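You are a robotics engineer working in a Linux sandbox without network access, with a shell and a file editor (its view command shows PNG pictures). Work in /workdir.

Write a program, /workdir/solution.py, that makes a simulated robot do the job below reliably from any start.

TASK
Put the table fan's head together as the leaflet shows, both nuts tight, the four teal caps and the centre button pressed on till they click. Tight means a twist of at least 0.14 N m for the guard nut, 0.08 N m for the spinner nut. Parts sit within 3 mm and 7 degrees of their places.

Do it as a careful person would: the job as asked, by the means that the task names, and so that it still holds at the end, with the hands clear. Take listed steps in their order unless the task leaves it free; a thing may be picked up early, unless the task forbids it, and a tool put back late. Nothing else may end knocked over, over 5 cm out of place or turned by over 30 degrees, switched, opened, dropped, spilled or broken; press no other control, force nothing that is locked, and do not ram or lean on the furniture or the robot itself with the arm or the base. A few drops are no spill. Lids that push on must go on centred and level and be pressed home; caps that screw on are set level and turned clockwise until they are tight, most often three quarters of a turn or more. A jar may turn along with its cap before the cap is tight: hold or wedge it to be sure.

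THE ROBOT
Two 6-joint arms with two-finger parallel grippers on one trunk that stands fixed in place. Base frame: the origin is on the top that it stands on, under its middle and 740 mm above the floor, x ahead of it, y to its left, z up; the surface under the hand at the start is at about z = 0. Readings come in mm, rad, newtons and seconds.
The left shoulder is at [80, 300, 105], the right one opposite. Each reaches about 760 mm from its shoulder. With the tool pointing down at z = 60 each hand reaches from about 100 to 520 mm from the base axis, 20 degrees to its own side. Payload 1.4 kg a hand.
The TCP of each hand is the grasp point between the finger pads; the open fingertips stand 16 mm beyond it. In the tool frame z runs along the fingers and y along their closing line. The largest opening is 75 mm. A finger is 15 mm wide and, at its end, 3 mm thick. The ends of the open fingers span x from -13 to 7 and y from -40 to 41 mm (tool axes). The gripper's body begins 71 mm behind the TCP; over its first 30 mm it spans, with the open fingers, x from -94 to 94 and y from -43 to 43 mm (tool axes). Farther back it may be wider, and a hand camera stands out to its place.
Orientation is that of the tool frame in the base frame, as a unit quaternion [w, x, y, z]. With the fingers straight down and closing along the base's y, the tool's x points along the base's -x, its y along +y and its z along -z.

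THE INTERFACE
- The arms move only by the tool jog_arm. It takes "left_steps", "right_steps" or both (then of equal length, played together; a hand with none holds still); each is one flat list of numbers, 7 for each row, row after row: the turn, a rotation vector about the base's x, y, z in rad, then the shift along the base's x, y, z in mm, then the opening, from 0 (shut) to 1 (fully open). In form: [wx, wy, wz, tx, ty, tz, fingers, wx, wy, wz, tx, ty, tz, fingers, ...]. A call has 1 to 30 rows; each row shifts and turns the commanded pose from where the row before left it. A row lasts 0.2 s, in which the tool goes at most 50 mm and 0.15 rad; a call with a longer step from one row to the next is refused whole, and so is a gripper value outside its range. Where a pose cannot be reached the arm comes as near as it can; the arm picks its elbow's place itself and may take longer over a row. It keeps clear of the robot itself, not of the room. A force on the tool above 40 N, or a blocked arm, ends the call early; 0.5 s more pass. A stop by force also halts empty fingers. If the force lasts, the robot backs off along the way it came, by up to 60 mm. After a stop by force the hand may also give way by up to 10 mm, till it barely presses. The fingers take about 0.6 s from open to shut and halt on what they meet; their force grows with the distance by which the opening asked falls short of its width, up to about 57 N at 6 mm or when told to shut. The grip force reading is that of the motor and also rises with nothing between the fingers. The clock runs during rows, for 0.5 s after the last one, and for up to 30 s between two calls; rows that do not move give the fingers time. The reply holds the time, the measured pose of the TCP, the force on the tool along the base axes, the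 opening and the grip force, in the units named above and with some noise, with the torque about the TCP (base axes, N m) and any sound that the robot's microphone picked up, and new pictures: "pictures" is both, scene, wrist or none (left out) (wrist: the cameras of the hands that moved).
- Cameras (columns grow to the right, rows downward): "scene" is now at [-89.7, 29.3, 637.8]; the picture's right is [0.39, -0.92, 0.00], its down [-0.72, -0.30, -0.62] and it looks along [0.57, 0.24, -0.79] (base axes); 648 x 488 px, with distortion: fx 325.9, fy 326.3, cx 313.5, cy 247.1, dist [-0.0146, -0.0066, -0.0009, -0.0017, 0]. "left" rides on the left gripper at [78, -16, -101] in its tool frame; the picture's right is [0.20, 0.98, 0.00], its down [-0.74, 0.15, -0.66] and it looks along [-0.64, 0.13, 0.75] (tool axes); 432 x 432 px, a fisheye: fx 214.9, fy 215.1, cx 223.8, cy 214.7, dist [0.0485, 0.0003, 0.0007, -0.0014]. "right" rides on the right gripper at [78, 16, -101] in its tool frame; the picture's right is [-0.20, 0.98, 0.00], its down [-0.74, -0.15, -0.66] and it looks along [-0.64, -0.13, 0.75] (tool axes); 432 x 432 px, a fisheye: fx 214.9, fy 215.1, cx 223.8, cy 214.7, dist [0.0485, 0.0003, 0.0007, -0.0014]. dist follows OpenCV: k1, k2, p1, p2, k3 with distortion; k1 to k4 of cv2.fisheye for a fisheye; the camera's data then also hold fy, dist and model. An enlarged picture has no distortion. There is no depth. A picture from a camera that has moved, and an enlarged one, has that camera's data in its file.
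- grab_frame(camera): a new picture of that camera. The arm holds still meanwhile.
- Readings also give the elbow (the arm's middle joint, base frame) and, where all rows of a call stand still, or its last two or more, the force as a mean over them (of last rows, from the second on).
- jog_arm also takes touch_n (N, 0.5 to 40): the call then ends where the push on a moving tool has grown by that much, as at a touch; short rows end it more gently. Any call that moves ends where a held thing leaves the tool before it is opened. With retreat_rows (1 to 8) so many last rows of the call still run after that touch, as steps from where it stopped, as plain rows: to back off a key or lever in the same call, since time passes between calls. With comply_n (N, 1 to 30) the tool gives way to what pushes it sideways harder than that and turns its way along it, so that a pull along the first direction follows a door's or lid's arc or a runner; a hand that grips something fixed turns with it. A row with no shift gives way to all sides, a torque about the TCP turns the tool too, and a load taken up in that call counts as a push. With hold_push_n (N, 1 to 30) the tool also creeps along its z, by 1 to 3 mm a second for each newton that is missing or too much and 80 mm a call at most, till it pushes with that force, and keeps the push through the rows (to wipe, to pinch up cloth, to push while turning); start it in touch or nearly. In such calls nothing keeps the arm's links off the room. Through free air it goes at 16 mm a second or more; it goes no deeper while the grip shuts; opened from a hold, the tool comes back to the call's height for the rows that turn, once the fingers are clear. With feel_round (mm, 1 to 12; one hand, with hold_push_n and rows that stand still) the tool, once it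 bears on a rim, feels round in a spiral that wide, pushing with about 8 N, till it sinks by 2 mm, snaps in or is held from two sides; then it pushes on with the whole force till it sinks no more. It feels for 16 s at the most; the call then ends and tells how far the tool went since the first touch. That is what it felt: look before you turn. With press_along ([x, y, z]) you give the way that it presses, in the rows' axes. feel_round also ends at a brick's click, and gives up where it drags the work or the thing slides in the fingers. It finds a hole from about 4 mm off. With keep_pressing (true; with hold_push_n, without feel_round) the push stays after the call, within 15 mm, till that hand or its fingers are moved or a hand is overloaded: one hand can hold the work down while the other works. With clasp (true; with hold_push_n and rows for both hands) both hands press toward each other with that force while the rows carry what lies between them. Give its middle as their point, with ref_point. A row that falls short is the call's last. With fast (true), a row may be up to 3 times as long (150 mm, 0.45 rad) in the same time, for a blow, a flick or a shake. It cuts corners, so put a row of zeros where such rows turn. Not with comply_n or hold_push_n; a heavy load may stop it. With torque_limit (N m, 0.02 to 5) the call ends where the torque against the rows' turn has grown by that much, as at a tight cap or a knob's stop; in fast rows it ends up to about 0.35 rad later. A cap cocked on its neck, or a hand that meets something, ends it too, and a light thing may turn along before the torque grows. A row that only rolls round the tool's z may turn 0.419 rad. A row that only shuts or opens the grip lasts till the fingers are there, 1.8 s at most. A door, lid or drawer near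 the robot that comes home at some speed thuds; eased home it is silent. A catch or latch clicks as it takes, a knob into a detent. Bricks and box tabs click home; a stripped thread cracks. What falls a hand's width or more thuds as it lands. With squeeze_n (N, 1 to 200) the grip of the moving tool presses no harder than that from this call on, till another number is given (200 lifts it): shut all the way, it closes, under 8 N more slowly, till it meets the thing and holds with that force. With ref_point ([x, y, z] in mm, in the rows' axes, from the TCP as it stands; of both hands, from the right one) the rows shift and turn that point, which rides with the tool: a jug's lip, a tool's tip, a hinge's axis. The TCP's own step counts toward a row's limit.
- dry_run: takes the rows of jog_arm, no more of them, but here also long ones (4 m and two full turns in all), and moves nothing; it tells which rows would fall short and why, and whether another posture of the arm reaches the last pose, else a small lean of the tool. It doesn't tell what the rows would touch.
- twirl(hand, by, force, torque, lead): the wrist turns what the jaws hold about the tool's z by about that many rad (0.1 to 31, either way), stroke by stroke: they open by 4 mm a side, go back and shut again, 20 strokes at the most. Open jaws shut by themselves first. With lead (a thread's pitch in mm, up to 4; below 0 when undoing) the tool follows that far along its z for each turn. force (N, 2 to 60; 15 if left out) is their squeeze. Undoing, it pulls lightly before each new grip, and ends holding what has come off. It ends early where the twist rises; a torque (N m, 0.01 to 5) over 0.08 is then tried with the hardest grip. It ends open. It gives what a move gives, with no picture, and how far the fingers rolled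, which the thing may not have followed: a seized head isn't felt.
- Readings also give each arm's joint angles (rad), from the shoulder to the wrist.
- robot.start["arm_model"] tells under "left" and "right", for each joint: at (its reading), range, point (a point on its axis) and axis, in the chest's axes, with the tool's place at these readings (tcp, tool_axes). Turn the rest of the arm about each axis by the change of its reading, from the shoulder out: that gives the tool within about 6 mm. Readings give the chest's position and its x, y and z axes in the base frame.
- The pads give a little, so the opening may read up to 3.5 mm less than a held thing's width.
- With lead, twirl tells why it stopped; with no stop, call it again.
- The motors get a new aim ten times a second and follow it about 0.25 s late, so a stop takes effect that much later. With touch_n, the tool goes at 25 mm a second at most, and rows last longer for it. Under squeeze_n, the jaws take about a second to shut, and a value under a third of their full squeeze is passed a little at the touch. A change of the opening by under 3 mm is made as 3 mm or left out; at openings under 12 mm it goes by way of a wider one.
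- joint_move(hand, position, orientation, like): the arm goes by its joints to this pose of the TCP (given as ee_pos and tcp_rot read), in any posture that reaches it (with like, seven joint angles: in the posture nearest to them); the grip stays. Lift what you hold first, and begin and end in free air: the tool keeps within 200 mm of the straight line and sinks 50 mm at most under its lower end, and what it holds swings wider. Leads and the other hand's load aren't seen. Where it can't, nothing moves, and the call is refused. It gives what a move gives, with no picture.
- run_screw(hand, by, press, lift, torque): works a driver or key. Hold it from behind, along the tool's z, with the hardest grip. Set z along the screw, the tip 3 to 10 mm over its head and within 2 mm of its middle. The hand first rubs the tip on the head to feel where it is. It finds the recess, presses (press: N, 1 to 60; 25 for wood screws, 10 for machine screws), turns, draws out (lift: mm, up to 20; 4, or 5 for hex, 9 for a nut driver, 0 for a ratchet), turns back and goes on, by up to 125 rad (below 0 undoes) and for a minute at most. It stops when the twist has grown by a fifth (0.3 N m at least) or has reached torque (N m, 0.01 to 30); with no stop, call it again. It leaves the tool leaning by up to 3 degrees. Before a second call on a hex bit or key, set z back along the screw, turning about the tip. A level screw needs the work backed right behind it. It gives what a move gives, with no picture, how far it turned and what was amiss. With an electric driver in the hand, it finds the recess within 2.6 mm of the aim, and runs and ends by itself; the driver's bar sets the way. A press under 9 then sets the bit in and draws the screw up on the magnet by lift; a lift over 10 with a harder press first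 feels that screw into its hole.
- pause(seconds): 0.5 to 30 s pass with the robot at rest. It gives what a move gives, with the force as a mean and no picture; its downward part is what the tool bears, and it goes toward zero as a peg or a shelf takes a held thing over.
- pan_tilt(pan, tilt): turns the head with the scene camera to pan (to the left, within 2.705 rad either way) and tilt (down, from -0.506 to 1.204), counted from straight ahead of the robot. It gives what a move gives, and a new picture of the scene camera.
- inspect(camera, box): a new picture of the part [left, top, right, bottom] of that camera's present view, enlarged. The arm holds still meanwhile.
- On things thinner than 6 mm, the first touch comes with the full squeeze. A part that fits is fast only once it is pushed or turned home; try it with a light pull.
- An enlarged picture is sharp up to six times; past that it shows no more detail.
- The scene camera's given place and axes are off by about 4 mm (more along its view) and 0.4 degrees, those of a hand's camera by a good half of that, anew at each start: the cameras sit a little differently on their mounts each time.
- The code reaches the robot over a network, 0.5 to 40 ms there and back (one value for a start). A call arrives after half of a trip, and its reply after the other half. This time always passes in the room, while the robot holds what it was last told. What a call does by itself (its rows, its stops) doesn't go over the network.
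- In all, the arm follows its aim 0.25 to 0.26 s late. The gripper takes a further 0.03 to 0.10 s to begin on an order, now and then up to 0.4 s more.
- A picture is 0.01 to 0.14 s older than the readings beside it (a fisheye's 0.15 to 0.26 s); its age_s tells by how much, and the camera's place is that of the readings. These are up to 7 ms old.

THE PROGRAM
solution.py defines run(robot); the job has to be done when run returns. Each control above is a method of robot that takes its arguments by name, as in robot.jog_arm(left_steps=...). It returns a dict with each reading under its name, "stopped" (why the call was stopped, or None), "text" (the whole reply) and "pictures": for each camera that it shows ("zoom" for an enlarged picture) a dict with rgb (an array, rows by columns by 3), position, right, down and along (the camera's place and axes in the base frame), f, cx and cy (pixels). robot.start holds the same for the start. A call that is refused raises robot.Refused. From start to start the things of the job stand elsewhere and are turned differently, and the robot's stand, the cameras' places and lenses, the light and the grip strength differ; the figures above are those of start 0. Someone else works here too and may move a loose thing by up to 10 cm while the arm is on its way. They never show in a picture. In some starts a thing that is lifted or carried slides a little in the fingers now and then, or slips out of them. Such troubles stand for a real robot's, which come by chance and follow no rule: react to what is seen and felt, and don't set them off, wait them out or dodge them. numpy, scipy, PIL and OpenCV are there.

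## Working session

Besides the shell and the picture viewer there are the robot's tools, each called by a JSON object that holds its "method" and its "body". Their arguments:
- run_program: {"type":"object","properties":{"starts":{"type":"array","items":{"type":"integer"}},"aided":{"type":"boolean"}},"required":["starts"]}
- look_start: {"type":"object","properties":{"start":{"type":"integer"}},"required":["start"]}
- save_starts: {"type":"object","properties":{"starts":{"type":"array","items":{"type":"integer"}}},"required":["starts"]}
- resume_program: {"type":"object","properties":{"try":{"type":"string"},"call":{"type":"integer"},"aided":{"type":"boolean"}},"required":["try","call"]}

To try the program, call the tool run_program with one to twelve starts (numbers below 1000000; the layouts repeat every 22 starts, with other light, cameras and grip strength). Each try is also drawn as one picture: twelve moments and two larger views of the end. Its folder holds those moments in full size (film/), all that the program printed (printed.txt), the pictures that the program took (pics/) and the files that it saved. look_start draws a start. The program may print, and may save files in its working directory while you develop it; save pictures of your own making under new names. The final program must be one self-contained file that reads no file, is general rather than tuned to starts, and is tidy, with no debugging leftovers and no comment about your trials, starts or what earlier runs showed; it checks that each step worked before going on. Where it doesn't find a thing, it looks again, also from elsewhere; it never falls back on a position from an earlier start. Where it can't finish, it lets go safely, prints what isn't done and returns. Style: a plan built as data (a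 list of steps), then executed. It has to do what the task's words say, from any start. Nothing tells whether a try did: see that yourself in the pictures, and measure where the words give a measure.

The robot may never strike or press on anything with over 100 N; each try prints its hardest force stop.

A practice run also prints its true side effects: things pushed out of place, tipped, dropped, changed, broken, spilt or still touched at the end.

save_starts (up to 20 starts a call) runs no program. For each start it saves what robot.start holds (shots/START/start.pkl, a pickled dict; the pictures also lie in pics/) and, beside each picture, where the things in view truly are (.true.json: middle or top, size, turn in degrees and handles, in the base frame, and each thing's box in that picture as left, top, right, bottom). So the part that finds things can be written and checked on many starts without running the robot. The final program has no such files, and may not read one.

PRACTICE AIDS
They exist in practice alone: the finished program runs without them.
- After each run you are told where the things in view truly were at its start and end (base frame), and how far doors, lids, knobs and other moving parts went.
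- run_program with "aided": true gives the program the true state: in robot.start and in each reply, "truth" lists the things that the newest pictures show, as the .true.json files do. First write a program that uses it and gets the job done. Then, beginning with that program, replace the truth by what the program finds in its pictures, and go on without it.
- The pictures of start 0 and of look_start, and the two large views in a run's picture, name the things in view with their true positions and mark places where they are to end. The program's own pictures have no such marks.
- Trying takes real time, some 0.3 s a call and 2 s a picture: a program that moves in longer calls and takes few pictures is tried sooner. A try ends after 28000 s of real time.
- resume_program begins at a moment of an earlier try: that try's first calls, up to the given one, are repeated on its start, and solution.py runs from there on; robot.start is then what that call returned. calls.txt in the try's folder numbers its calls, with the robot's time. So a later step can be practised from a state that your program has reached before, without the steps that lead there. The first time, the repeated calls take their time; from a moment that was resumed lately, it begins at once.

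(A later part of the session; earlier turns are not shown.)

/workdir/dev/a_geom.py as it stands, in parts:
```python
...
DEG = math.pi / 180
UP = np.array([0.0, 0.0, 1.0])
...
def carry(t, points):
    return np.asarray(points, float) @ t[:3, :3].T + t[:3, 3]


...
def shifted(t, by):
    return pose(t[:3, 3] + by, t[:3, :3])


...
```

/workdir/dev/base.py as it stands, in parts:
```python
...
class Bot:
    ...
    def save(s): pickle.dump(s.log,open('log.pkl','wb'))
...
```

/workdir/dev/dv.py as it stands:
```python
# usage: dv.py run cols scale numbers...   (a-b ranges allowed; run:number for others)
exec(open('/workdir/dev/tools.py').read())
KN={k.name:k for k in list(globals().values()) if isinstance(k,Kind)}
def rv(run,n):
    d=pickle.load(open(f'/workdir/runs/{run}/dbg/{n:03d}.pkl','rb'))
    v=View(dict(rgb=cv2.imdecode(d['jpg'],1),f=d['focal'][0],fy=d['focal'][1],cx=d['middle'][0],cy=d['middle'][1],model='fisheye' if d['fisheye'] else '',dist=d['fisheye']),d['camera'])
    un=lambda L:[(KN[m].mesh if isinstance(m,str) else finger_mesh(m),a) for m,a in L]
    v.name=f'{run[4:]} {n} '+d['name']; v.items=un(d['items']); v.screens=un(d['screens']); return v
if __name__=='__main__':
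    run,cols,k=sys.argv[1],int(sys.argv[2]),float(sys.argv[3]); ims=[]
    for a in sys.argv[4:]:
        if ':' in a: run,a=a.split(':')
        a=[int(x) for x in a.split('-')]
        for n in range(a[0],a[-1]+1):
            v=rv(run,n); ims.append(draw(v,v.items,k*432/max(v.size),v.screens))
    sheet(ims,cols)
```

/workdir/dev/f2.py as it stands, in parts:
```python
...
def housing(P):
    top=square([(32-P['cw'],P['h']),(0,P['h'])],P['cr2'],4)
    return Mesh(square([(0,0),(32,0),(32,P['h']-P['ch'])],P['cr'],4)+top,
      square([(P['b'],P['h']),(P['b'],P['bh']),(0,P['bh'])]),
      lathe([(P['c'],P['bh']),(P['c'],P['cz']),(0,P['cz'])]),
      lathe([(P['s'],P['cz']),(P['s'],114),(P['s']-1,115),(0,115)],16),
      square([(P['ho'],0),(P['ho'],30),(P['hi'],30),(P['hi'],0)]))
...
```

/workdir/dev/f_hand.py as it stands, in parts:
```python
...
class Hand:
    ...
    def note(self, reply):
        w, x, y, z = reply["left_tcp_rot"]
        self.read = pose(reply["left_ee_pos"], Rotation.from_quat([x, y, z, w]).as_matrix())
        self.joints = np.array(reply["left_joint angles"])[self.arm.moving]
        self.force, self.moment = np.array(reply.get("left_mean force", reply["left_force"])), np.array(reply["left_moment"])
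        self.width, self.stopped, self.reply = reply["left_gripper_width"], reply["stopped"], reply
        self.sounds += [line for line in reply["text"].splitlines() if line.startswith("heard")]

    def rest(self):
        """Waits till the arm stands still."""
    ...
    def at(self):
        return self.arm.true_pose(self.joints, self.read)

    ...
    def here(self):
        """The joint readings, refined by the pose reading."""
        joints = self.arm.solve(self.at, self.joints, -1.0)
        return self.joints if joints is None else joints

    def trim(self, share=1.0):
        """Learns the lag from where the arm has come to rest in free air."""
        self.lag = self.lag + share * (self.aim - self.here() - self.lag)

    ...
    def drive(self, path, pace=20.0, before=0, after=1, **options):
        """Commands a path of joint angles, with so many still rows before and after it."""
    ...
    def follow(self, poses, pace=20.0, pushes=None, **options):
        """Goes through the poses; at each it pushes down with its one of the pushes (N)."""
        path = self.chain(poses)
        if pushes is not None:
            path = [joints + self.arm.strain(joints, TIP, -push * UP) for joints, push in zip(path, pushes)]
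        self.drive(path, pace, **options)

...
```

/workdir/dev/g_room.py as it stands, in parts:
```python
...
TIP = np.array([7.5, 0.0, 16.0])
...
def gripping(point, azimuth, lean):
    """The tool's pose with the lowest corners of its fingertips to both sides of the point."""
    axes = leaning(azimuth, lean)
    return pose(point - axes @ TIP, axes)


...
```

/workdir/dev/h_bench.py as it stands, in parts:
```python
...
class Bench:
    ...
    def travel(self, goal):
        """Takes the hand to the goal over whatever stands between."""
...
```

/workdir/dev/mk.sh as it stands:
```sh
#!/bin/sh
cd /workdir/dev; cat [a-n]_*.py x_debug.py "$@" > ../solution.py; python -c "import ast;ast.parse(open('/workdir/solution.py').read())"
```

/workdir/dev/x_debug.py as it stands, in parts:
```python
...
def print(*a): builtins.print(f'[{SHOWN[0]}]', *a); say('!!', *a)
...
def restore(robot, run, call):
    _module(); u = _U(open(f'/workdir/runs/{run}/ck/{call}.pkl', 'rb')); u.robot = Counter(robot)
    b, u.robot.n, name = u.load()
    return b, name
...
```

```bash
cd /workdir/runs; cut -c1-150 032_start5/log.txt | grep -v "^\[[0-9]*\] spot\|  lying\| held \| stroke " | sed -n '/on spinner nut 0.73/,$p'; cat 032_start5/printed.txt | tail -30
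```

```text
[190]  on spinner nut 0.73 [0.10 -0.12 2.38] tilt 0.4 yaw -0.4
[192]  host 0.41 [0.27 -0.36 -0.11 0.07 0.08 -0.06]
[192]  on spinner nut 0.69 [0.74 0.02 0.41] tilt 0.2 yaw 17.6
[192]    >> ['stopped in row 10 (left hand): the torque grew by the amount asked; the commanded pose is now the measured one']
[194]  host 0.43 [0.25 -0.38 -0.00 0.03 0.04 0.03]
[194]  on spinner nut 0.73 [0.02 -0.23 0.53] tilt 0.4 yaw 4.1
[194]   twist 4 2.9 [-0.09 -0.01 0.07] 24.2
[194]   twist 8 6.5 [-0.03 -0.04 0.13] 24.2
[194]   twist 12 9.8 [0.22 0.05 0.35] 24.4
[194]   twist 16 13.6 [0.02 0.01 0.35] 24.6
[194] == put the front guard on call 526 t718 wall1104 cpu39
[194] way front guard merit 33.3 [-48.25 33.00]
[198]  down t728 tip [251.84 87.59 47.93] az-48.3 lean33.1 w57.5 g0.1 F [1.10 0.20 0.90] M [0.00 0.01 0.00]
[198]  shut t729 tip [252.13 88.00 47.65] az-48.4 lean33.1 w41.9 g34.6 F [-0.29 0.17 0.53] M [0.05 -0.03 0.04]
[201]  host 0.61 [0.08 -0.67 0.06 0.09 0.33 0.37]
[201]  miss [2.69 -2.45 1.46 -0.66 -0.40 0.33]
[203]  host 0.60 [0.21 -0.84 0.04 0.08 0.21 0.12]
[203]  miss [-0.06 -0.51 -1.84 -0.11 0.05 0.23]
[203]  lowered t742 tip [503.76 106.01 156.74] az-47.9 lean34.1 w41.9 g34.6 F [1.00 0.20 3.46] M [-0.08 0.07 0.00]
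[205]  host 0.65 [-0.66 -0.96 -0.54 0.11 0.26 0.05]
[205]  over [3.50 -1.64 13.64]
[205]  lowered t746 tip [505.23 104.91 156.63] az-48.2 lean35.4 w41.9 g34.1 F [1.06 -0.52 2.47] M [-0.03 0.01 0.01]
[207]  host 0.64 [0.09 0.18 -0.23 -0.00 0.09 0.10]
[207]  over [4.03 -3.91 13.35]
[207]  lowered t751 tip [505.31 103.77 156.72] az-47.4 lean36.9 w41.9 g33.8 F [1.44 -0.01 2.84] M [-0.10 0.10 -0.01]
[209]  host 0.61 [-0.18 0.24 -0.63 0.22 0.34 0.10]
[209]  over [4.25 -4.76 14.01]
[211]  host 0.59 [-0.38 -0.20 -0.76 0.09 0.28 0.04]
[211]  over [4.48 -4.36 13.73]
[213]  host 0.59 [0.58 0.90 0.31 -0.02 0.19 0.19]
[213]  miss [-2.70 3.99 3.72 -0.22 -0.34 0.27]
[215]  host 0.65 [0.51 0.43 -0.05 0.00 0.21 -0.17]
[215]  miss [0.33 -1.31 0.80 -0.08 -0.14 -0.35]
[217]  host 0.60 [0.33 0.26 0.10 -0.03 0.11 0.01]
[217]  miss [-0.13 -0.49 0.68 -0.02 -0.39 0.18]
[217]  lowered t769 tip [501.20 109.00 147.09] az-45.4 lean38.6 w41.7 g33.5 F [1.00 -0.21 -0.45] M [-0.01 -0.06 -0.01]
[219]  host 0.60 [0.12 0.35 0.22 0.10 -0.05 0.04]
[219]  over [-0.33 0.50 3.19]
[219]  lowered t772 tip [501.02 108.65 142.46] az-45.4 lean39.2 w41.7 g33.9 F [-0.24 -0.21 0.76] M [-0.01 -0.12 0.05]
[221]  host 0.70 [-0.23 -0.16 -0.71 -0.10 0.08 -0.04]
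[221]  over [-0.32 0.64 -0.56]
[221]  open t774 tip [504.01 107.26 143.86] az-45.4 lean39.9 w57.7 g0.2 F [1.33 -0.34 0.42] M [-0.02 -0.02 -0.04]
[223]  host 0.51 [-0.02 0.22 -0.54 -0.03 0.15 0.13]
[223]  on front guard 0.59 [0.95 -0.09 -0.00] tilt 0.2 yaw -0.2
[223] == press cap 1 on call 587 t775 wall1229 cpu44
[223] way cap merit 22.2 [-18.98 33.00]
[225]  down t785 tip [335.33 207.51 17.04] az-18.7 lean33.0 w25.8 g0.0 F [-1.70 0.10 0.10] M [-0.02 0.01 0.01]
[225]  shut t786 tip [335.22 208.23 17.32] az-18.5 lean33.0 w14.1 g20.5 F [0.50 -0.10 0.00] M [-0.03 0.00 0.01]
[227]  host lost 0.00
[227]  miss [-0.30 0.81 -8.71 -0.19 0.86 0.00]
[228]  host lost 0.00
[228]  miss [-0.26 0.15 -2.04 0.04 0.03 -0.00]
[228]  lowered t801 tip [561.30 175.35 125.09] az31.1 lean33.1 w14.1 g20.7 F [-1.18 0.16 2.87] M [0.05 0.01 0.03]
[231]  host 0.12 [-2.95 7.09 5.98 0.81 -0.15 2.01]
[231]  over [3.75 -8.55 2.80]
[231]  lowered t804 tip [560.89 176.11 124.38] az30.6 lean33.9 w14.1 g20.5 F [-1.20 -0.70 4.58] M [0.04 -0.02 -0.01]
[234]  host lost 0.32
[234]  over [-0.34 -0.02 9.08]
[234]  lowered t809 tip [561.12 176.14 124.82] az30.3 lean33.6 w14.1 g20.7 F [0.45 -0.79 5.06] M [0.02 0.01 0.03]
[237]  host lost 0.35
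[237]  over [-0.20 -0.03 9.55]
[237]  lowered t814 tip [561.28 176.23 124.81] az29.8 lean33.7 w14.1 g20.8 F [-0.50 -0.60 4.96] M [0.06 -0.01 -0.01]
[240]  host lost 0.28
[240]  over [0.07 0.11 9.52]
[243]  host lost 0.22
[243]  over [1.53 -0.09 0.77]
[243]  push 7.0 t821 tip [562.61 177.68 113.10] az29.2 lean33.6 w14.1 g20.1 F [1.21 -0.33 7.92] M [0.00 0.00 -0.01]
[243]  push 9.0 t823 tip [561.50 178.42 111.24] az29.3 lean33.4 w14.1 g20.8 F [-0.14 0.61 9.07] M [0.01 0.01 -0.05]
[243]  push 11.0 t825 tip [560.39 179.06 110.07] az29.4 lean33.6 w14.1 g20.8 F [-0.52 0.66 11.02] M [0.00 -0.03 0.01]
[243]    >> ['heard: snap']
[243]  push 13.0 t826 tip [560.28 179.96 107.09] az29.3 lean33.5 w14.1 g20.0 F [0.65 0.37 13.16] M [0.02 -0.03 -0.04]
[243]  open t830 tip [560.69 178.57 111.72] az29.4 lean33.5 w26.0 g0.1 F [0.80 -0.56 0.40] M [-0.01 0.02 -0.04]
[244]  host lost 0.00
[244]  on cap 0.71 [0.36 -0.76 0.15] tilt 0.3 yaw 49.6
[244] == press cap 2 on call 639 t831 wall1351 cpu48
[244] way cap merit 21.7 [-14.86 33.00]
[246]  down t842 tip [362.41 127.65 17.00] az-14.7 lean33.2 w26.0 g0.0 F [-1.20 1.40 -0.40] M [0.00 -0.03 0.05]
[246]  shut t844 tip [362.20 126.39 17.08] az-14.7 lean33.3 w14.0 g21.3 F [0.09 0.23 0.28] M [-0.03 0.01 0.02]
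[249]  host 0.58 [-0.15 -0.15 0.05 0.09 0.06 0.20]
[249]  miss [-3.46 1.68 -1.49 -0.48 0.39 0.00]
[251]  host 0.63 [-0.31 -0.68 0.14 0.12 0.04 0.01]
[251]  miss [-0.50 -0.36 -0.72 0.10 0.17 0.00]
[253]  host 0.62 [-0.45 -0.94 0.20 0.12 0.03 0.00]
[253]  miss [-0.54 -0.35 -0.16 0.08 0.23 0.00]
[255]  host 0.58 [-0.64 -1.10 -0.08 0.10 0.05 -0.03]
[255]  miss [0.46 -0.37 -0.64 -0.08 -0.23 -0.00]
[255]  lowered t861 tip [432.28 169.58 116.93] az-48.9 lean32.7 w14.0 g20.7 F [0.40 -0.34 0.17] M [0.02 -0.03 -0.01]
[257]  host 0.49 [-0.63 -1.07 -0.56 0.11 0.07 -0.01]
[257]  over [-0.34 0.16 1.51]
[257]  lowered t864 tip [432.52 169.15 116.57] az-49.1 lean33.2 w14.0 g21.6 F [0.61 -0.03 4.06] M [0.03 0.01 0.01]
[259]  host 0.50 [-0.84 -1.47 -0.66 0.11 -0.05 -0.09]
[259]  over [0.17 -0.01 1.37]
[259]  push 7.0 t866 tip [430.18 170.44 114.21] az-48.9 lean32.7 w14.0 g21.6 F [0.11 0.63 7.71] M [0.00 -0.03 -0.05]
[259]  push 9.0 t868 tip [428.84 171.40 112.56] az-48.7 lean32.4 w13.9 g21.4 F [-0.79 1.26 10.41] M [-0.01 -0.05 0.01]
[259]    >> ['heard: snap']
[259]  push 11.0 t870 tip [428.49 172.59 110.27] az-48.7 lean32.4 w13.9 g21.3 F [-0.75 1.04 12.35] M [-0.07 -0.01 -0.02]
[259]  open t872 tip [432.46 168.32 115.55] az-49.0 lean33.2 w25.9 g0.0 F [-0.27 0.24 0.00] M [-0.01 -0.02 0.01]
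[261]  host 0.62 [-0.61 -1.44 -0.03 0.15 -0.03 0.30]
[261]  on cap 0.88 [-0.17 0.03 0.34] tilt 0.4 yaw -37.9
[261] == press cap 3 on call 688 t874 wall1430 cpu52
[261] way cap merit 16.1 [-12.08 49.00]
[261] !! press cap 3 on: no free way for the hand
[261] == press cap 3 on call 689 t874 wall1432 cpu53
[261] way cap merit 16.1 [-12.08 49.00]
[263]  down t890 tip [399.75 128.36 17.64] az-12.3 lean48.6 w25.1 g0.0 F [0.60 0.00 0.50] M [0.02 0.01 0.01]
[263]  shut t892 tip [400.18 128.91 17.85] az-12.3 lean48.7 w14.0 g21.5 F [-0.28 -0.01 0.34] M [0.02 0.01 0.03]
[266]  host 0.57 [0.72 -0.56 -0.18 -0.26 0.20 0.09]
[266]  miss [-0.05 -1.23 -4.42 0.30 -0.62 0.00]
[268]  host 0.70 [0.32 -0.76 0.10 -0.14 0.14 0.08]
[268]  miss [-0.23 -0.56 0.77 -0.44 0.04 0.00]
[270]  host 0.68 [0.10 -0.29 0.09 -0.16 0.25 0.01]
[270]  miss [0.63 0.86 0.22 0.12 0.06 -0.00]
[272]  host 0.76 [0.80 0.59 0.62 -0.06 0.19 -0.06]
[272]  miss [0.42 -0.46 0.58 -0.09 -0.12 0.00]
[274]  host 0.74 [0.99 0.41 0.24 -0.20 0.13 -0.12]
[274]  miss [-0.63 0.50 0.47 -0.05 0.23 -0.00]
[274]  lowered t914 tip [438.85 43.25 118.26] az25.7 lean47.3 w14.0 g22.4 F [0.93 -0.69 0.81] M [-0.02 -0.02 0.00]
[276]  host 0.67 [0.47 0.21 -0.21 -0.14 0.22 0.03]
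[276]  over [0.75 0.82 2.75]
[276]  lowered t917 tip [438.14 42.33 116.09] az24.9 lean47.7 w14.0 g22.2 F [0.49 -0.15 2.51] M [0.01 -0.02 -0.02]
[279]  host lost 0.34
[279]  over [0.75 0.16 0.77]
[279]  push 7.0 t919 tip [437.56 42.64 114.30] az25.0 lean47.1 w14.0 g21.4 F [0.11 -0.09 6.50] M [0.06 -0.05 0.00]
[279]  push 9.0 t921 tip [437.13 42.71 112.93] az24.7 lean46.9 w14.0 g22.0 F [-0.61 -0.26 8.49] M [0.04 -0.06 0.01]
[279]  push 11.0 t923 tip [435.81 41.60 111.42] az24.7 lean46.7 w14.0 g21.9 F [-0.43 -1.12 11.21] M [0.08 -0.11 -0.03]
[279]    >> ['heard: snap']
[279]  push 13.0 t924 tip [434.63 41.54 109.30] az24.5 lean46.4 w14.1 g21.7 F [-0.60 -0.71 13.05] M [0.09 -0.12 -0.01]
[279]  open t928 tip [439.24 44.09 116.12] az25.5 lean47.4 w26.0 g0.0 F [0.56 -0.94 -0.02] M [0.01 -0.01 0.02]
[281]  host 0.73 [1.13 1.06 0.14 -0.36 0.20 0.09]
[281]  on cap 0.83 [-0.64 -0.53 0.27] tilt 0.2 yaw 34.0
[281] == press cap 4 on call 750 t929 wall1518 cpu58
[281] way cap merit 25.2 [-9.01 37.00]
[283]  down t942 tip [327.89 259.02 17.31] az-9.0 lean37.1 w26.0 g0.0 F [-0.30 -0.10 -0.90] M [-0.01 -0.02 0.00]
[283]  shut t944 tip [327.95 259.23 17.79] az-8.7 lean37.2 w13.9 g22.4 F [-0.20 0.19 0.18] M [0.02 0.00 0.01]
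[285]  host lost 0.00
[285]  miss [-2.24 0.85 -7.17 0.02 0.94 -0.00]
[288]  host 0.18 [-4.29 -3.10 -3.74 -0.01 0.45 -1.29]
[288]  miss [-4.21 -4.43 -3.59 0.00 0.56 -0.00]
[290]  host 0.26 [-0.00 -0.23 -0.14 -0.03 -0.07 -0.25]
[290]  miss [4.22 3.21 4.19 -0.12 -0.72 0.00]
[293]  host lost 0.26
[293]  miss [1.33 -1.65 2.06 -0.48 -0.41 -0.00]
[296]  host lost 0.30
[296]  miss [-1.43 0.17 -0.96 0.31 0.25 -0.00]
[296]  lowered t969 tip [564.90 47.02 126.92] az-41.1 lean36.6 w13.9 g21.7 F [-0.40 0.62 3.29] M [0.03 -0.01 0.00]
[299]  host lost 0.27
[299]  over [-0.26 -0.31 9.96]
[299]  lowered t974 tip [565.42 46.64 127.20] az-41.1 lean36.6 w13.9 g21.8 F [1.01 0.13 4.36] M [0.00 -0.01 -0.02]
[302]  host lost 0.23
[302]  over [0.36 -0.84 10.14]
[302]  lowered t979 tip [565.34 47.14 127.29] az-40.9 lean36.8 w13.9 g22.0 F [1.51 -0.25 4.50] M [-0.03 0.00 -0.01]
[305]  host lost 0.22
[305]  over [0.17 -0.20 10.34]
[308]  host lost 0.28
[308]  over [0.73 -0.68 10.54]
[311]  host lost 0.27
[311]  miss [0.60 -0.42 0.35 0.06 -0.22 -0.00]
[314]  host lost 0.26
[314]  miss [-0.16 -0.34 -0.80 -0.16 0.07 -0.00]
[314]  lowered t993 tip [563.77 47.76 126.48] az-41.2 lean37.1 w13.9 g22.0 F [-2.06 0.88 1.61] M [0.00 -0.01 0.00]
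[317]  host lost 0.28
[317]  over [-1.34 0.45 9.53]
[317]  lowered t998 tip [564.29 47.66 126.96] az-40.9 lean37.2 w13.9 g21.8 F [0.15 -0.13 2.49] M [0.00 0.00 0.00]
[320]  host lost 0.31
[320]  over [-0.63 0.15 9.89]
[320]  lowered t1003 tip [564.28 47.88 127.28] az-40.9 lean37.0 w13.9 g22.3 F [1.44 -0.66 3.25] M [0.02 -0.02 0.00]
[323]  host lost 0.29
[323]  over [-0.63 0.37 10.19]
[326]  host lost 0.29
[326]  over [-1.29 0.33 10.32]
[329]  host lost 0.31
[329]  miss [0.10 -0.31 -4.18 0.25 0.84 0.00]
[332]  host lost 0.31
[332]  miss [-0.25 0.63 -0.24 -0.06 -0.38 0.00]
[334]  host 0.23 [-0.12 0.50 -0.69 0.05 0.09 -0.03]
[334]  miss [0.09 0.76 2.17 -0.10 0.12 0.00]
[337]  host lost 0.30
[337]  miss [-0.38 -0.46 0.77 0.11 0.17 -0.00]
[337]  lowered t1026 tip [564.99 47.90 126.69] az-40.6 lean36.9 w13.9 g22.3 F [0.30 -0.21 3.65] M [0.02 -0.01 -0.01]
[340]  host lost 0.29
[340]  over [0.05 0.44 9.72]
[340]  lowered t1030 tip [565.75 47.45 127.53] az-40.4 lean36.6 w13.9 g22.1 F [0.64 -0.23 3.95] M [0.00 0.05 0.01]
[343]  host lost 0.26
[343]  over [0.76 0.02 10.55]
[343]  lowered t1036 tip [565.32 47.25 127.40] az-40.5 lean36.6 w13.9 g22.3 F [1.67 -0.23 4.12] M [0.03 0.02 -0.05]
[346]  host lost 0.30
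[346]  over [0.27 -0.08 10.45]
[349]  host lost 0.29
[349]  over [0.36 0.22 10.53]
[349] !! press cap 4 on: the cap does not go on
[349] == press cap 4 on call 882 t1043 wall1767 cpu66
[351]  host 0.23 [2.26 -1.74 0.95 -0.26 -0.17 0.15]
[351]  miss [3.12 -3.10 -1.86 -0.25 -0.77 0.00]
[353]  host 0.31 [2.18 -0.33 0.97 -0.24 -0.20 0.07]
[353]  miss [-0.75 1.15 3.91 0.09 0.04 0.00]
[356]  host 0.22 [2.82 0.75 3.25 -0.50 -0.47 0.24]
[356]  miss [0.75 1.27 -3.14 -0.01 0.28 -0.00]
[358]  host 0.25 [2.78 -0.26 1.13 -0.25 -0.11 0.31]
[358]  miss [1.96 -2.15 -0.63 0.19 -0.34 0.00]
[360]  host 0.16 [1.88 -1.17 1.99 -0.28 -0.17 0.04]
[360]  miss [-0.57 -1.42 -0.13 -0.01 0.00 -0.00]
[360]  lowered t1068 tip [568.72 47.00 118.29] az-26.8 lean35.1 w13.9 g21.3 F [-1.01 0.48 -0.18] M [-0.06 -0.06 -0.01]
[362]  host 0.57 [1.41 -1.45 0.00 -0.09 -0.08 0.15]
[362]  over [2.29 0.39 0.93]
[362]  lowered t1071 tip [567.86 47.60 117.33] az-26.8 lean35.5 w13.9 g21.9 F [-0.54 0.69 1.07] M [-0.01 -0.01 0.00]
[364]  host 0.54 [0.84 -0.44 -0.27 -0.04 -0.05 0.04]
[364]  over [2.68 -0.17 0.15]
[364]  push 7.0 t1074 tip [568.86 47.75 114.65] az-26.7 lean35.4 w13.9 g22.6 F [0.89 -0.68 7.53] M [0.00 -0.01 0.01]
[364]  push 9.0 t1076 tip [568.13 46.92 113.85] az-26.6 lean35.1 w13.9 g21.8 F [-0.05 -0.04 9.71] M [-0.01 -0.02 -0.04]
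[364]  push 11.0 t1078 tip [567.58 47.13 112.29] az-26.7 lean34.9 w13.9 g22.0 F [0.31 -0.23 11.76] M [-0.03 -0.02 0.04]
[364]    >> ['heard: snap']
[364]  push 13.0 t1079 tip [567.06 46.79 109.65] az-26.7 lean35.0 w13.9 g22.3 F [-0.40 -0.10 13.08] M [0.01 -0.02 0.00]
[364]  open t1083 tip [568.31 46.12 118.04] az-26.5 lean35.6 w25.8 g0.0 F [-1.28 1.09 -1.08] M [-0.02 -0.02 0.00]
[365]  on cap lost 0.12
[365] == press the centre button on call 930 t1084 wall1852 cpu69
[365] way button merit 33.2 [9.49 33.00]
[367]  down t1095 tip [171.72 258.95 15.58] az9.6 lean33.0 w47.7 g0.2 F [0.90 0.00 -0.30] M [-0.01 0.01 0.00]
[367]  shut t1097 tip [172.51 258.09 15.40] az9.3 lean33.1 w32.6 g20.6 F [-0.14 -0.04 0.71] M [0.02 0.04 -0.01]
[370]  host 0.57 [0.97 1.37 -0.38 -0.08 0.13 0.70]
[370]  miss [-0.95 0.82 -4.26 0.01 0.63 -0.00]
[372]  host 0.49 [0.79 0.91 0.07 -0.03 0.14 0.41]
[372]  miss [-0.13 -0.63 2.08 -0.12 0.03 0.00]
[374]  host 0.55 [0.60 1.12 -0.03 -0.09 0.18 0.16]
[374]  miss [0.49 -0.46 -2.03 -0.10 -0.13 0.00]
[376]  host 0.40 [0.92 0.16 -0.27 -0.10 -0.04 0.09]
[376]  miss [-0.48 0.42 -3.49 0.12 0.06 -0.00]
[378]  host 0.24 [2.28 0.93 0.53 -0.06 0.58 0.27]
[378]  miss [1.99 0.86 1.90 0.14 0.84 -0.00]
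[378]  lowered t1122 tip [500.34 111.25 151.35] az-23.4 lean31.8 w32.6 g20.5 F [0.07 0.15 2.19] M [0.00 -0.05 0.02]
[380]  host 0.48 [0.40 1.82 -0.16 -0.09 -0.19 -0.00]
[380]  over [0.13 0.09 0.78]
[380]  lowered t1126 tip [500.15 110.86 151.09] az-23.2 lean31.9 w32.6 g20.8 F [-0.40 -0.27 0.76] M [0.00 -0.03 0.01]
[382]  host 0.46 [0.23 1.36 -0.42 -0.08 -0.08 -0.19]
[382]  over [0.09 0.16 0.76]
[382]  push 7.0 t1128 tip [499.66 110.47 149.16] az-23.3 lean31.7 w32.6 g20.4 F [-0.43 0.34 6.25] M [-0.01 -0.03 0.02]
[382]  push 9.0 t1130 tip [499.71 111.17 148.44] az-23.2 lean31.6 w32.6 g20.8 F [0.10 -0.47 8.61] M [0.04 -0.03 0.02]
[382]    >> ['heard: snap']
[382]  push 11.0 t1132 tip [498.81 110.87 146.58] az-23.3 lean31.5 w32.6 g20.3 F [0.03 -0.08 10.58] M [0.01 0.03 -0.02]
[382]  open t1135 tip [499.63 110.63 153.74] az-23.1 lean32.0 w47.6 g0.1 F [-0.88 0.44 -1.26] M [0.00 -0.01 0.02]
[384]  host 0.47 [0.47 1.46 -0.48 -0.19 0.24 0.02]
[384]  on button 0.92 [-0.16 -0.07 0.21] tilt 0.2 yaw -38.9
[384] == take the hand clear call 990 t1136 wall1962 cpu73
[385] !! The fan's head is put together.
[385] == end wall1966 cpu73
[261] press cap 3 on: no free way for the hand
[349] press cap 4 on: the cap does not go on
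[385] The fan's head is put together.
```

```bash
cd /workdir/dev; nproc; free -g | head -2; python dv.py 032_start5 4 0.9 226 229 230 231 284 286 288 292 293 361 362 365
```

```text
2
               total        used        free      shared  buff/cache   available
Mem:               3           0           3           0           0           3
```

View /workdir/pics/m.png

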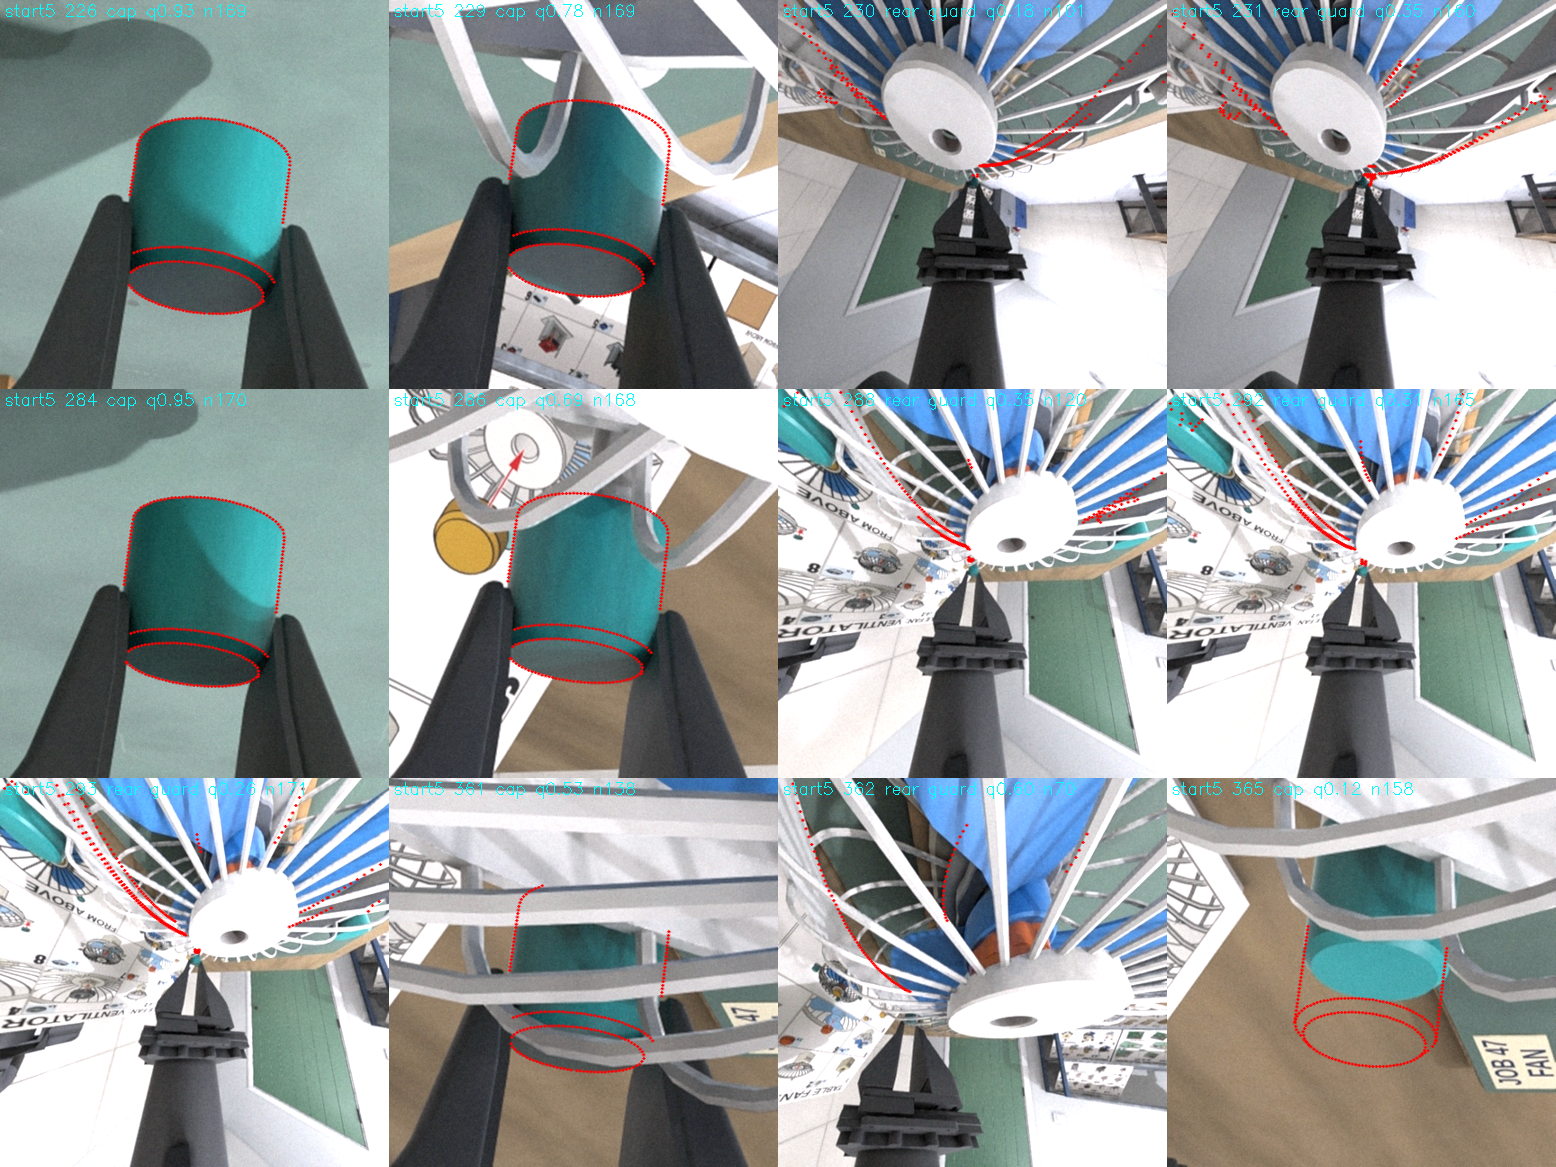

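```bash
cd /workdir/dev; cat > x5.py <<'EOF'

def run(robot):
    b, _ = restore(robot, '032_start5', 384)
    h = b.hand; h.rest(); rng = np.random.default_rng(1); rec = []
    b.travel(gripping(b.housing.place + [0, 0, 140], -23 * DEG, 31 * DEG))
    base = h.at; h.lag = np.zeros(6)
    for k in range(150):
        size = (0.7, 2.0, 5.0)[k // 50]
        goal = shifted(base, rng.normal(size=3) * size) if k % 5 else None
        if goal is None: h.note(b.robot.pause(seconds=0.5))
        else: h.follow([goal], 8.0)
        rec.append(np.r_[h.aim, h.here(), h.joints, h.at[:3, 3], h.force, h.reply['t']])
    np.save('rec.npy', np.array(rec))
EOF
sh mk.sh x5.py; grep -n "drift" /workdir/dev/*.py | head
```

```text
(no output)
```

{"method": "resume_program", "body": {"try": "032_start5", "call": 384}}

```text
start 5: the program ran to its end; ended at 604 s after 155 calls; force stops 0; side effects: none; picture: runs/033_start5/film.png
truly, at the start (base frame, mm): rear guard middle [712.0, 89.0, 35.0], turned 179.0 degrees; shaft spacer middle [535.0, 260.0, 24.0], turned -180.0 degrees; fan propeller middle [695.0, 271.0, 21.0], turned -173.0 degrees; front guard middle [260.0, 83.0, 32.0], turned 180.0 degrees; guard nut middle [480.0, 187.0, 17.0], turned 0.0 degrees; spinner nut middle [298.0, 217.0, 20.0], turned -146.0 degrees; guard cap middle [372.0, 121.0, 18.0], turned -14.0 degrees; guard cap middle [346.0, 200.0, 18.0], turned -147.0 degrees; guard cap middle [340.0, 252.0, 18.0], turned -87.0 degrees; guard cap middle [410.0, 120.0, 18.0], turned -166.0 degrees; centre button middle [184.0, 255.0, 18.0], turned -156.0 degrees; fan job board middle [510.0, 145.0, 21.0], turned -180.0 degrees; fan head leaflet middle [556.0, -154.0, 133.0],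 turned 178.0 degrees; fan housing middle [510.0, 100.0, 69.0], turned -180.0 degrees
truly, at the end (base frame, mm): rear guard middle [510.0, 100.0, 97.0], turned -180.0 degrees; shaft spacer middle [510.0, 100.0, 93.0], turned 161.0 degrees; fan propeller middle [695.0, 271.0, 21.0], turned -173.0 degrees; front guard middle [260.0, 83.0, 32.0], turned 180.0 degrees; guard nut middle [510.0, 100.0, 82.0], turned -34.0 degrees; spinner nut middle [298.0, 217.0, 20.0], turned -146.0 degrees; guard cap middle [372.0, 121.0, 18.0], turned -14.0 degrees; guard cap middle [346.0, 200.0, 18.0], turned -147.0 degrees; guard cap middle [340.0, 252.0, 18.0], turned -87.0 degrees; guard cap middle [410.0, 120.0, 18.0], turned -166.0 degrees; centre button middle [184.0, 255.0, 18.0], turned -156.0 degrees; fan housing middle [510.0, 100.0, 69.0], turned 179.0 degrees; fan job board middle [510.0, 145.0, 21.0], turned 180.0 degrees; fan head leaflet middle [556.0, -154.0, 133.0], turned 178.0 degrees
```

```bash
cd /workdir/runs/033_start5; python -c "
import numpy as np
np.set_printoptions(formatter={'float': lambda v: f'{v:6.1f}'}, linewidth=200)
r=np.load('rec.npy'); aim,q=r[:,:6],r[:,6:12]
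for k in list(range(0,12))+list(range(52,64))+list(range(102,114)):
    print(k,'P' if k%5==0 else ' ', (aim[k]-aim[k-1])*1e3,'|',(q[k]-q[k-1])*1e3,'|',(aim[k]-q[k])*1e3)
"
```

```text
0 P [   7.1   43.3  -64.6   28.5    4.9    2.5] | [  10.1   36.1  -71.9   30.6   -0.2   -0.8] | [   5.6   11.4   -6.5    2.6    4.1    1.2]
1   [  -7.3  -11.3    5.3   -1.5   -5.0   -2.6] | [  -3.2    2.4   -8.5    6.8    1.4    0.9] | [   1.5   -2.3    7.4   -5.8   -2.3   -2.3]
2   [   0.9   -5.3    7.8   -2.4    0.5    0.8] | [   2.6   -4.3   13.4   -2.7    2.6    4.3] | [  -0.2   -3.3    1.8   -5.5   -4.3   -5.8]
3   [   0.0    2.8   -4.2    1.3    0.0    0.0] | [  -1.8    2.5   -4.8    4.0   -3.8   -2.7] | [   1.6   -3.0    2.4   -8.2   -0.6   -3.1]
4   [   0.3    3.5   -5.9    2.3    0.2    0.3] | [   1.4   -1.6    3.0   -3.1    3.6    2.4] | [   0.5    2.2   -6.6   -2.8   -4.0   -5.2]
5 P [   0.0    0.0    0.0    0.0    0.0    0.0] | [  -1.0    2.1   -3.7    3.3   -3.3   -2.0] | [   1.4    0.1   -2.9   -6.1   -0.7   -3.2]
6   [   0.9   -3.9    8.9   -5.0    0.5    0.8] | [   0.0    0.0    0.0    0.0    0.0    0.0] | [   2.4   -3.8    6.0  -11.0   -0.2   -2.4]
7   [  -1.2    4.1   -6.8    2.7   -0.6   -1.0] | [  -0.7   -1.2   -2.4   -3.0   -0.6    1.1] | [   2.0    1.6    1.6   -5.3   -0.2   -4.5]
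8   [   1.3   -3.7    4.8   -1.1    0.7    1.1] | [   0.0    0.0    0.0    0.0    0.0    0.0] | [   3.3   -2.1    6.5   -6.4    0.5   -3.4]
9   [  -2.7    0.4   -3.5    3.1   -1.4   -2.3] | [  -1.1   -2.4    2.6   -1.8    2.2    0.3] | [   1.8    0.7    0.4   -1.6   -3.1   -5.9]
10 P [   0.0    0.0    0.0    0.0    0.0    0.0] | [   0.0    0.0    0.0    0.0    0.0    0.0] | [   1.8    0.7    0.4   -1.6   -3.1   -5.9]
11   [   6.3   -4.5   10.1   -5.7    3.3    5.5] | [   4.0    0.2   -0.8    0.4    2.3    3.3] | [   4.1   -4.0   11.2   -7.7   -2.1   -3.8]
52   [ -15.9  -20.0   18.9    1.6   -8.2  -13.6] | [ -13.3   -9.0   22.4   -4.8   -7.0   -8.9] | [   0.8   -2.5   -5.0    5.2   -3.3   -9.1]
53   [  11.8   -9.0   12.3   -3.3    6.1   10.1] | [   6.6  -12.3   15.3   -0.7    3.4    5.9] | [   6.0    0.8   -8.0    2.6   -0.7   -4.8]
54   [   2.6   13.6  -31.9   18.1    1.4    2.3] | [   5.3    0.3  -21.7   10.6    2.4    1.8] | [   3.4   14.2  -18.1   10.1   -1.7   -4.3]
55 P [   0.0    0.0    0.0    0.0    0.0    0.0] | [   0.0    0.0    0.0    0.0    0.0    0.0] | [   3.4   14.2  -18.1   10.1   -1.7   -4.3]
56   [  -2.8   -3.4   11.0   -7.6   -1.5   -2.4] | [  -1.3    0.0   -0.1   -0.0   -0.7   -1.1] | [   1.8   10.8   -7.1    2.6   -2.6   -5.7]
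57   [   3.4   -3.5   11.5   -8.0    1.8    2.9] | [   1.0    2.2    4.9   -0.7   -1.2   -0.4] | [   4.2    5.2   -0.5   -4.8    0.4   -2.4]
58   [   1.9   10.4  -14.6    4.1    1.0    1.6] | [  -0.7    3.5   -5.6   -4.6   -0.7    1.1] | [   6.8   12.0   -9.6    4.0    2.0   -2.0]
59   [  -7.2   11.8  -26.4   14.6   -3.7   -6.2] | [  -3.8   10.8  -25.5   13.1    0.8   -1.9] | [   3.4   13.0  -10.5    5.5   -2.6   -6.3]
60 P [   0.0    0.0    0.0    0.0    0.0    0.0] | [   0.0    0.0    0.0    0.0    0.0    0.0] | [   3.4   13.0  -10.5    5.5   -2.6   -6.3]
61   [   3.3   -7.7   13.2   -5.5    1.7    2.8] | [   1.6   -0.5    0.0    0.2   -1.6   -0.0] | [   5.1    5.8    2.7   -0.2    0.7   -3.4]
62   [  -2.8   -5.8   16.5  -10.6   -1.5   -2.4] | [   0.4   -0.5   17.9   -7.0   -0.0    0.8] | [   1.8    0.4    1.3   -3.8   -0.8   -6.6]
63   [   3.0    7.2  -11.9    4.6    1.6    2.6] | [   0.9    1.7   -7.4    1.2    1.3    0.1] | [   3.9    6.0   -3.2   -0.4   -0.5   -4.1]
102   [ -13.9  -60.2  106.8  -45.8   -7.1  -11.9] | [ -12.4  -52.1   99.3  -35.8   -4.5   -8.2] | [   2.4   -0.2   -1.9   -2.5   -4.1   -7.6]
103   [  12.8   13.3  -24.7   11.2    6.6   11.0] | [   7.8    0.6  -13.7    1.7    2.5    6.4] | [   7.4   12.5  -12.9    6.9    0.0   -3.0]
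104   [   1.8   52.1  -84.6   32.0    0.9    1.5] | [   3.0   52.7  -79.3   24.4   -0.3    1.0] | [   6.2   12.0  -18.2   14.5    1.2   -2.5]
105 P [   0.0    0.0    0.0    0.0    0.0    0.0] | [   0.0    0.0    0.0    0.0    0.0    0.0] | [   6.2   12.0  -18.2   14.5    1.2   -2.5]
106   [   4.6    7.3  -26.4   19.1    2.4    4.0] | [   4.4    3.0  -24.4   23.0   -0.4    2.4] | [   6.4   16.4  -20.2   10.5    4.0   -0.9]
107   [   4.7  -19.3   41.9  -22.4    2.4    4.0] | [   4.2   -4.3   31.1  -11.9    3.2    3.9] | [   6.9    1.3   -9.4   -0.0    3.2   -0.8]
108   [ -11.0    8.6    6.1  -14.8   -5.6   -9.4] | [  -5.9    2.6    0.2  -12.9   -0.0   -2.1] | [   1.8    7.3   -3.5   -1.9   -2.5   -8.1]
109   [  15.4   18.0  -24.5    6.2    7.9   13.2] | [   8.3   20.2  -30.5    5.3    1.2    5.5] | [   8.9    5.1    2.4   -1.0    4.2   -0.4]
110 P [   0.0    0.0    0.0    0.0    0.0    0.0] | [   0.0    0.2   -0.6    0.5    0.0    0.0] | [   8.9    5.0    3.1   -1.5    4.2   -0.4]
111   [  -1.6  -10.4   -5.4   16.1   -0.8   -1.4] | [   3.8   -1.7   -0.2   10.7    3.9    3.0] | [   3.5   -3.8   -2.1    3.9   -0.5   -4.7]
112   [ -23.7  -29.6   64.5  -34.5  -12.2  -20.3] | [ -19.9  -22.6   49.6  -21.7   -7.3  -15.2] | [  -0.3  -10.8   12.8   -8.9   -5.4   -9.9]
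113   [   8.8  -15.0   53.4  -38.5    4.5    7.6] | [   4.3  -22.2   66.6  -44.8   -0.1    2.3] | [   4.2   -3.5   -0.4   -2.7   -0.7   -4.6]
```

```bash
cd /workdir/dev; cat > x5.py <<'EOF'

def run(robot):
    b, _ = restore(robot, '032_start5', 384)
    h = b.hand; h.rest(); rng = np.random.default_rng(1); rec = []
    b.travel(gripping(b.housing.place + [0, 0, 150], -23 * DEG, 31 * DEG))
    h.trim(); base = h.at
    def r(tag): rec.append(np.r_[h.aim, h.here(), h.joints, h.tip - carry(base, TIP), h.force, h.reply['t'], tag])
    r(0)
    for k in range(4): h.note(b.robot.pause(seconds=0.5)); r(1)
    for k in range(5): h.drive([]); r(2)
    for k in range(1, 11): h.follow([shifted(base, -k * UP)], 0.3); r(3)
    for k in range(1, 11): h.follow([shifted(base, [k, 0, -10])], 0.3); r(4)
    for k in range(1, 11): h.follow([shifted(base, [10 - k, 0, -10])], 0.3); r(5)
    for k in range(1, 11): h.follow([shifted(base, [0, k, -10])], 0.3); r(6)
    for k in range(1, 11): h.follow([shifted(base, [0, 10 - k, -10])], 0.3); r(7)
    for k in range(1, 11): h.follow([shifted(base, [0, 0, -10 + k])], 0.3); r(8)
    np.save('rec.npy', np.array(rec))
EOF
sh mk.sh x5.py
```

```text
(no output)
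```

{"method": "resume_program", "body": {"try": "032_start5", "call": 384}}

```text
start 5: the program ran to its end; ended at 555 s after 74 calls; force stops 0; side effects: none; picture: runs/034_start5/film.png
truly, at the start (base frame, mm): rear guard middle [712.0, 89.0, 35.0], turned 179.0 degrees; shaft spacer middle [535.0, 260.0, 24.0], turned -180.0 degrees; fan propeller middle [695.0, 271.0, 21.0], turned -173.0 degrees; front guard middle [260.0, 83.0, 32.0], turned 180.0 degrees; guard nut middle [480.0, 187.0, 17.0], turned 0.0 degrees; spinner nut middle [298.0, 217.0, 20.0], turned -146.0 degrees; guard cap middle [372.0, 121.0, 18.0], turned -14.0 degrees; guard cap middle [346.0, 200.0, 18.0], turned -147.0 degrees; guard cap middle [340.0, 252.0, 18.0], turned -87.0 degrees; guard cap middle [410.0, 120.0, 18.0], turned -166.0 degrees; centre button middle [184.0, 255.0, 18.0], turned -156.0 degrees; fan job board middle [510.0, 145.0, 21.0], turned -180.0 degrees; fan head leaflet middle [556.0, -154.0, 133.0], turned 178.0 degrees; fan housing middle [510.0, 100.0, 69.0], turned -180.0 degrees
truly, at the end (base frame, mm): rear guard middle [510.0, 100.0, 97.0], turned -180.0 degrees; shaft spacer middle [510.0, 100.0, 93.0], turned 161.0 degrees; fan propeller middle [695.0, 271.0, 21.0], turned -173.0 degrees; front guard middle [260.0, 83.0, 32.0], turned 180.0 degrees; guard nut middle [510.0, 100.0, 82.0], turned -34.0 degrees; spinner nut middle [298.0, 217.0, 20.0], turned -146.0 degrees; guard cap middle [372.0, 121.0, 18.0], turned -14.0 degrees; guard cap middle [346.0, 200.0, 18.0], turned -147.0 degrees; guard cap middle [340.0, 252.0, 18.0], turned -87.0 degrees; guard cap middle [410.0, 120.0, 18.0], turned -166.0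 degrees; centre button middle [184.0, 255.0, 18.0], turned -156.0 degrees; fan housing middle [510.0, 100.0, 69.0], turned 179.0 degrees; fan job board middle [510.0, 145.0, 21.0], turned 180.0 degrees; fan head leaflet middle [556.0, -154.0, 133.0], turned 178.0 degrees
```

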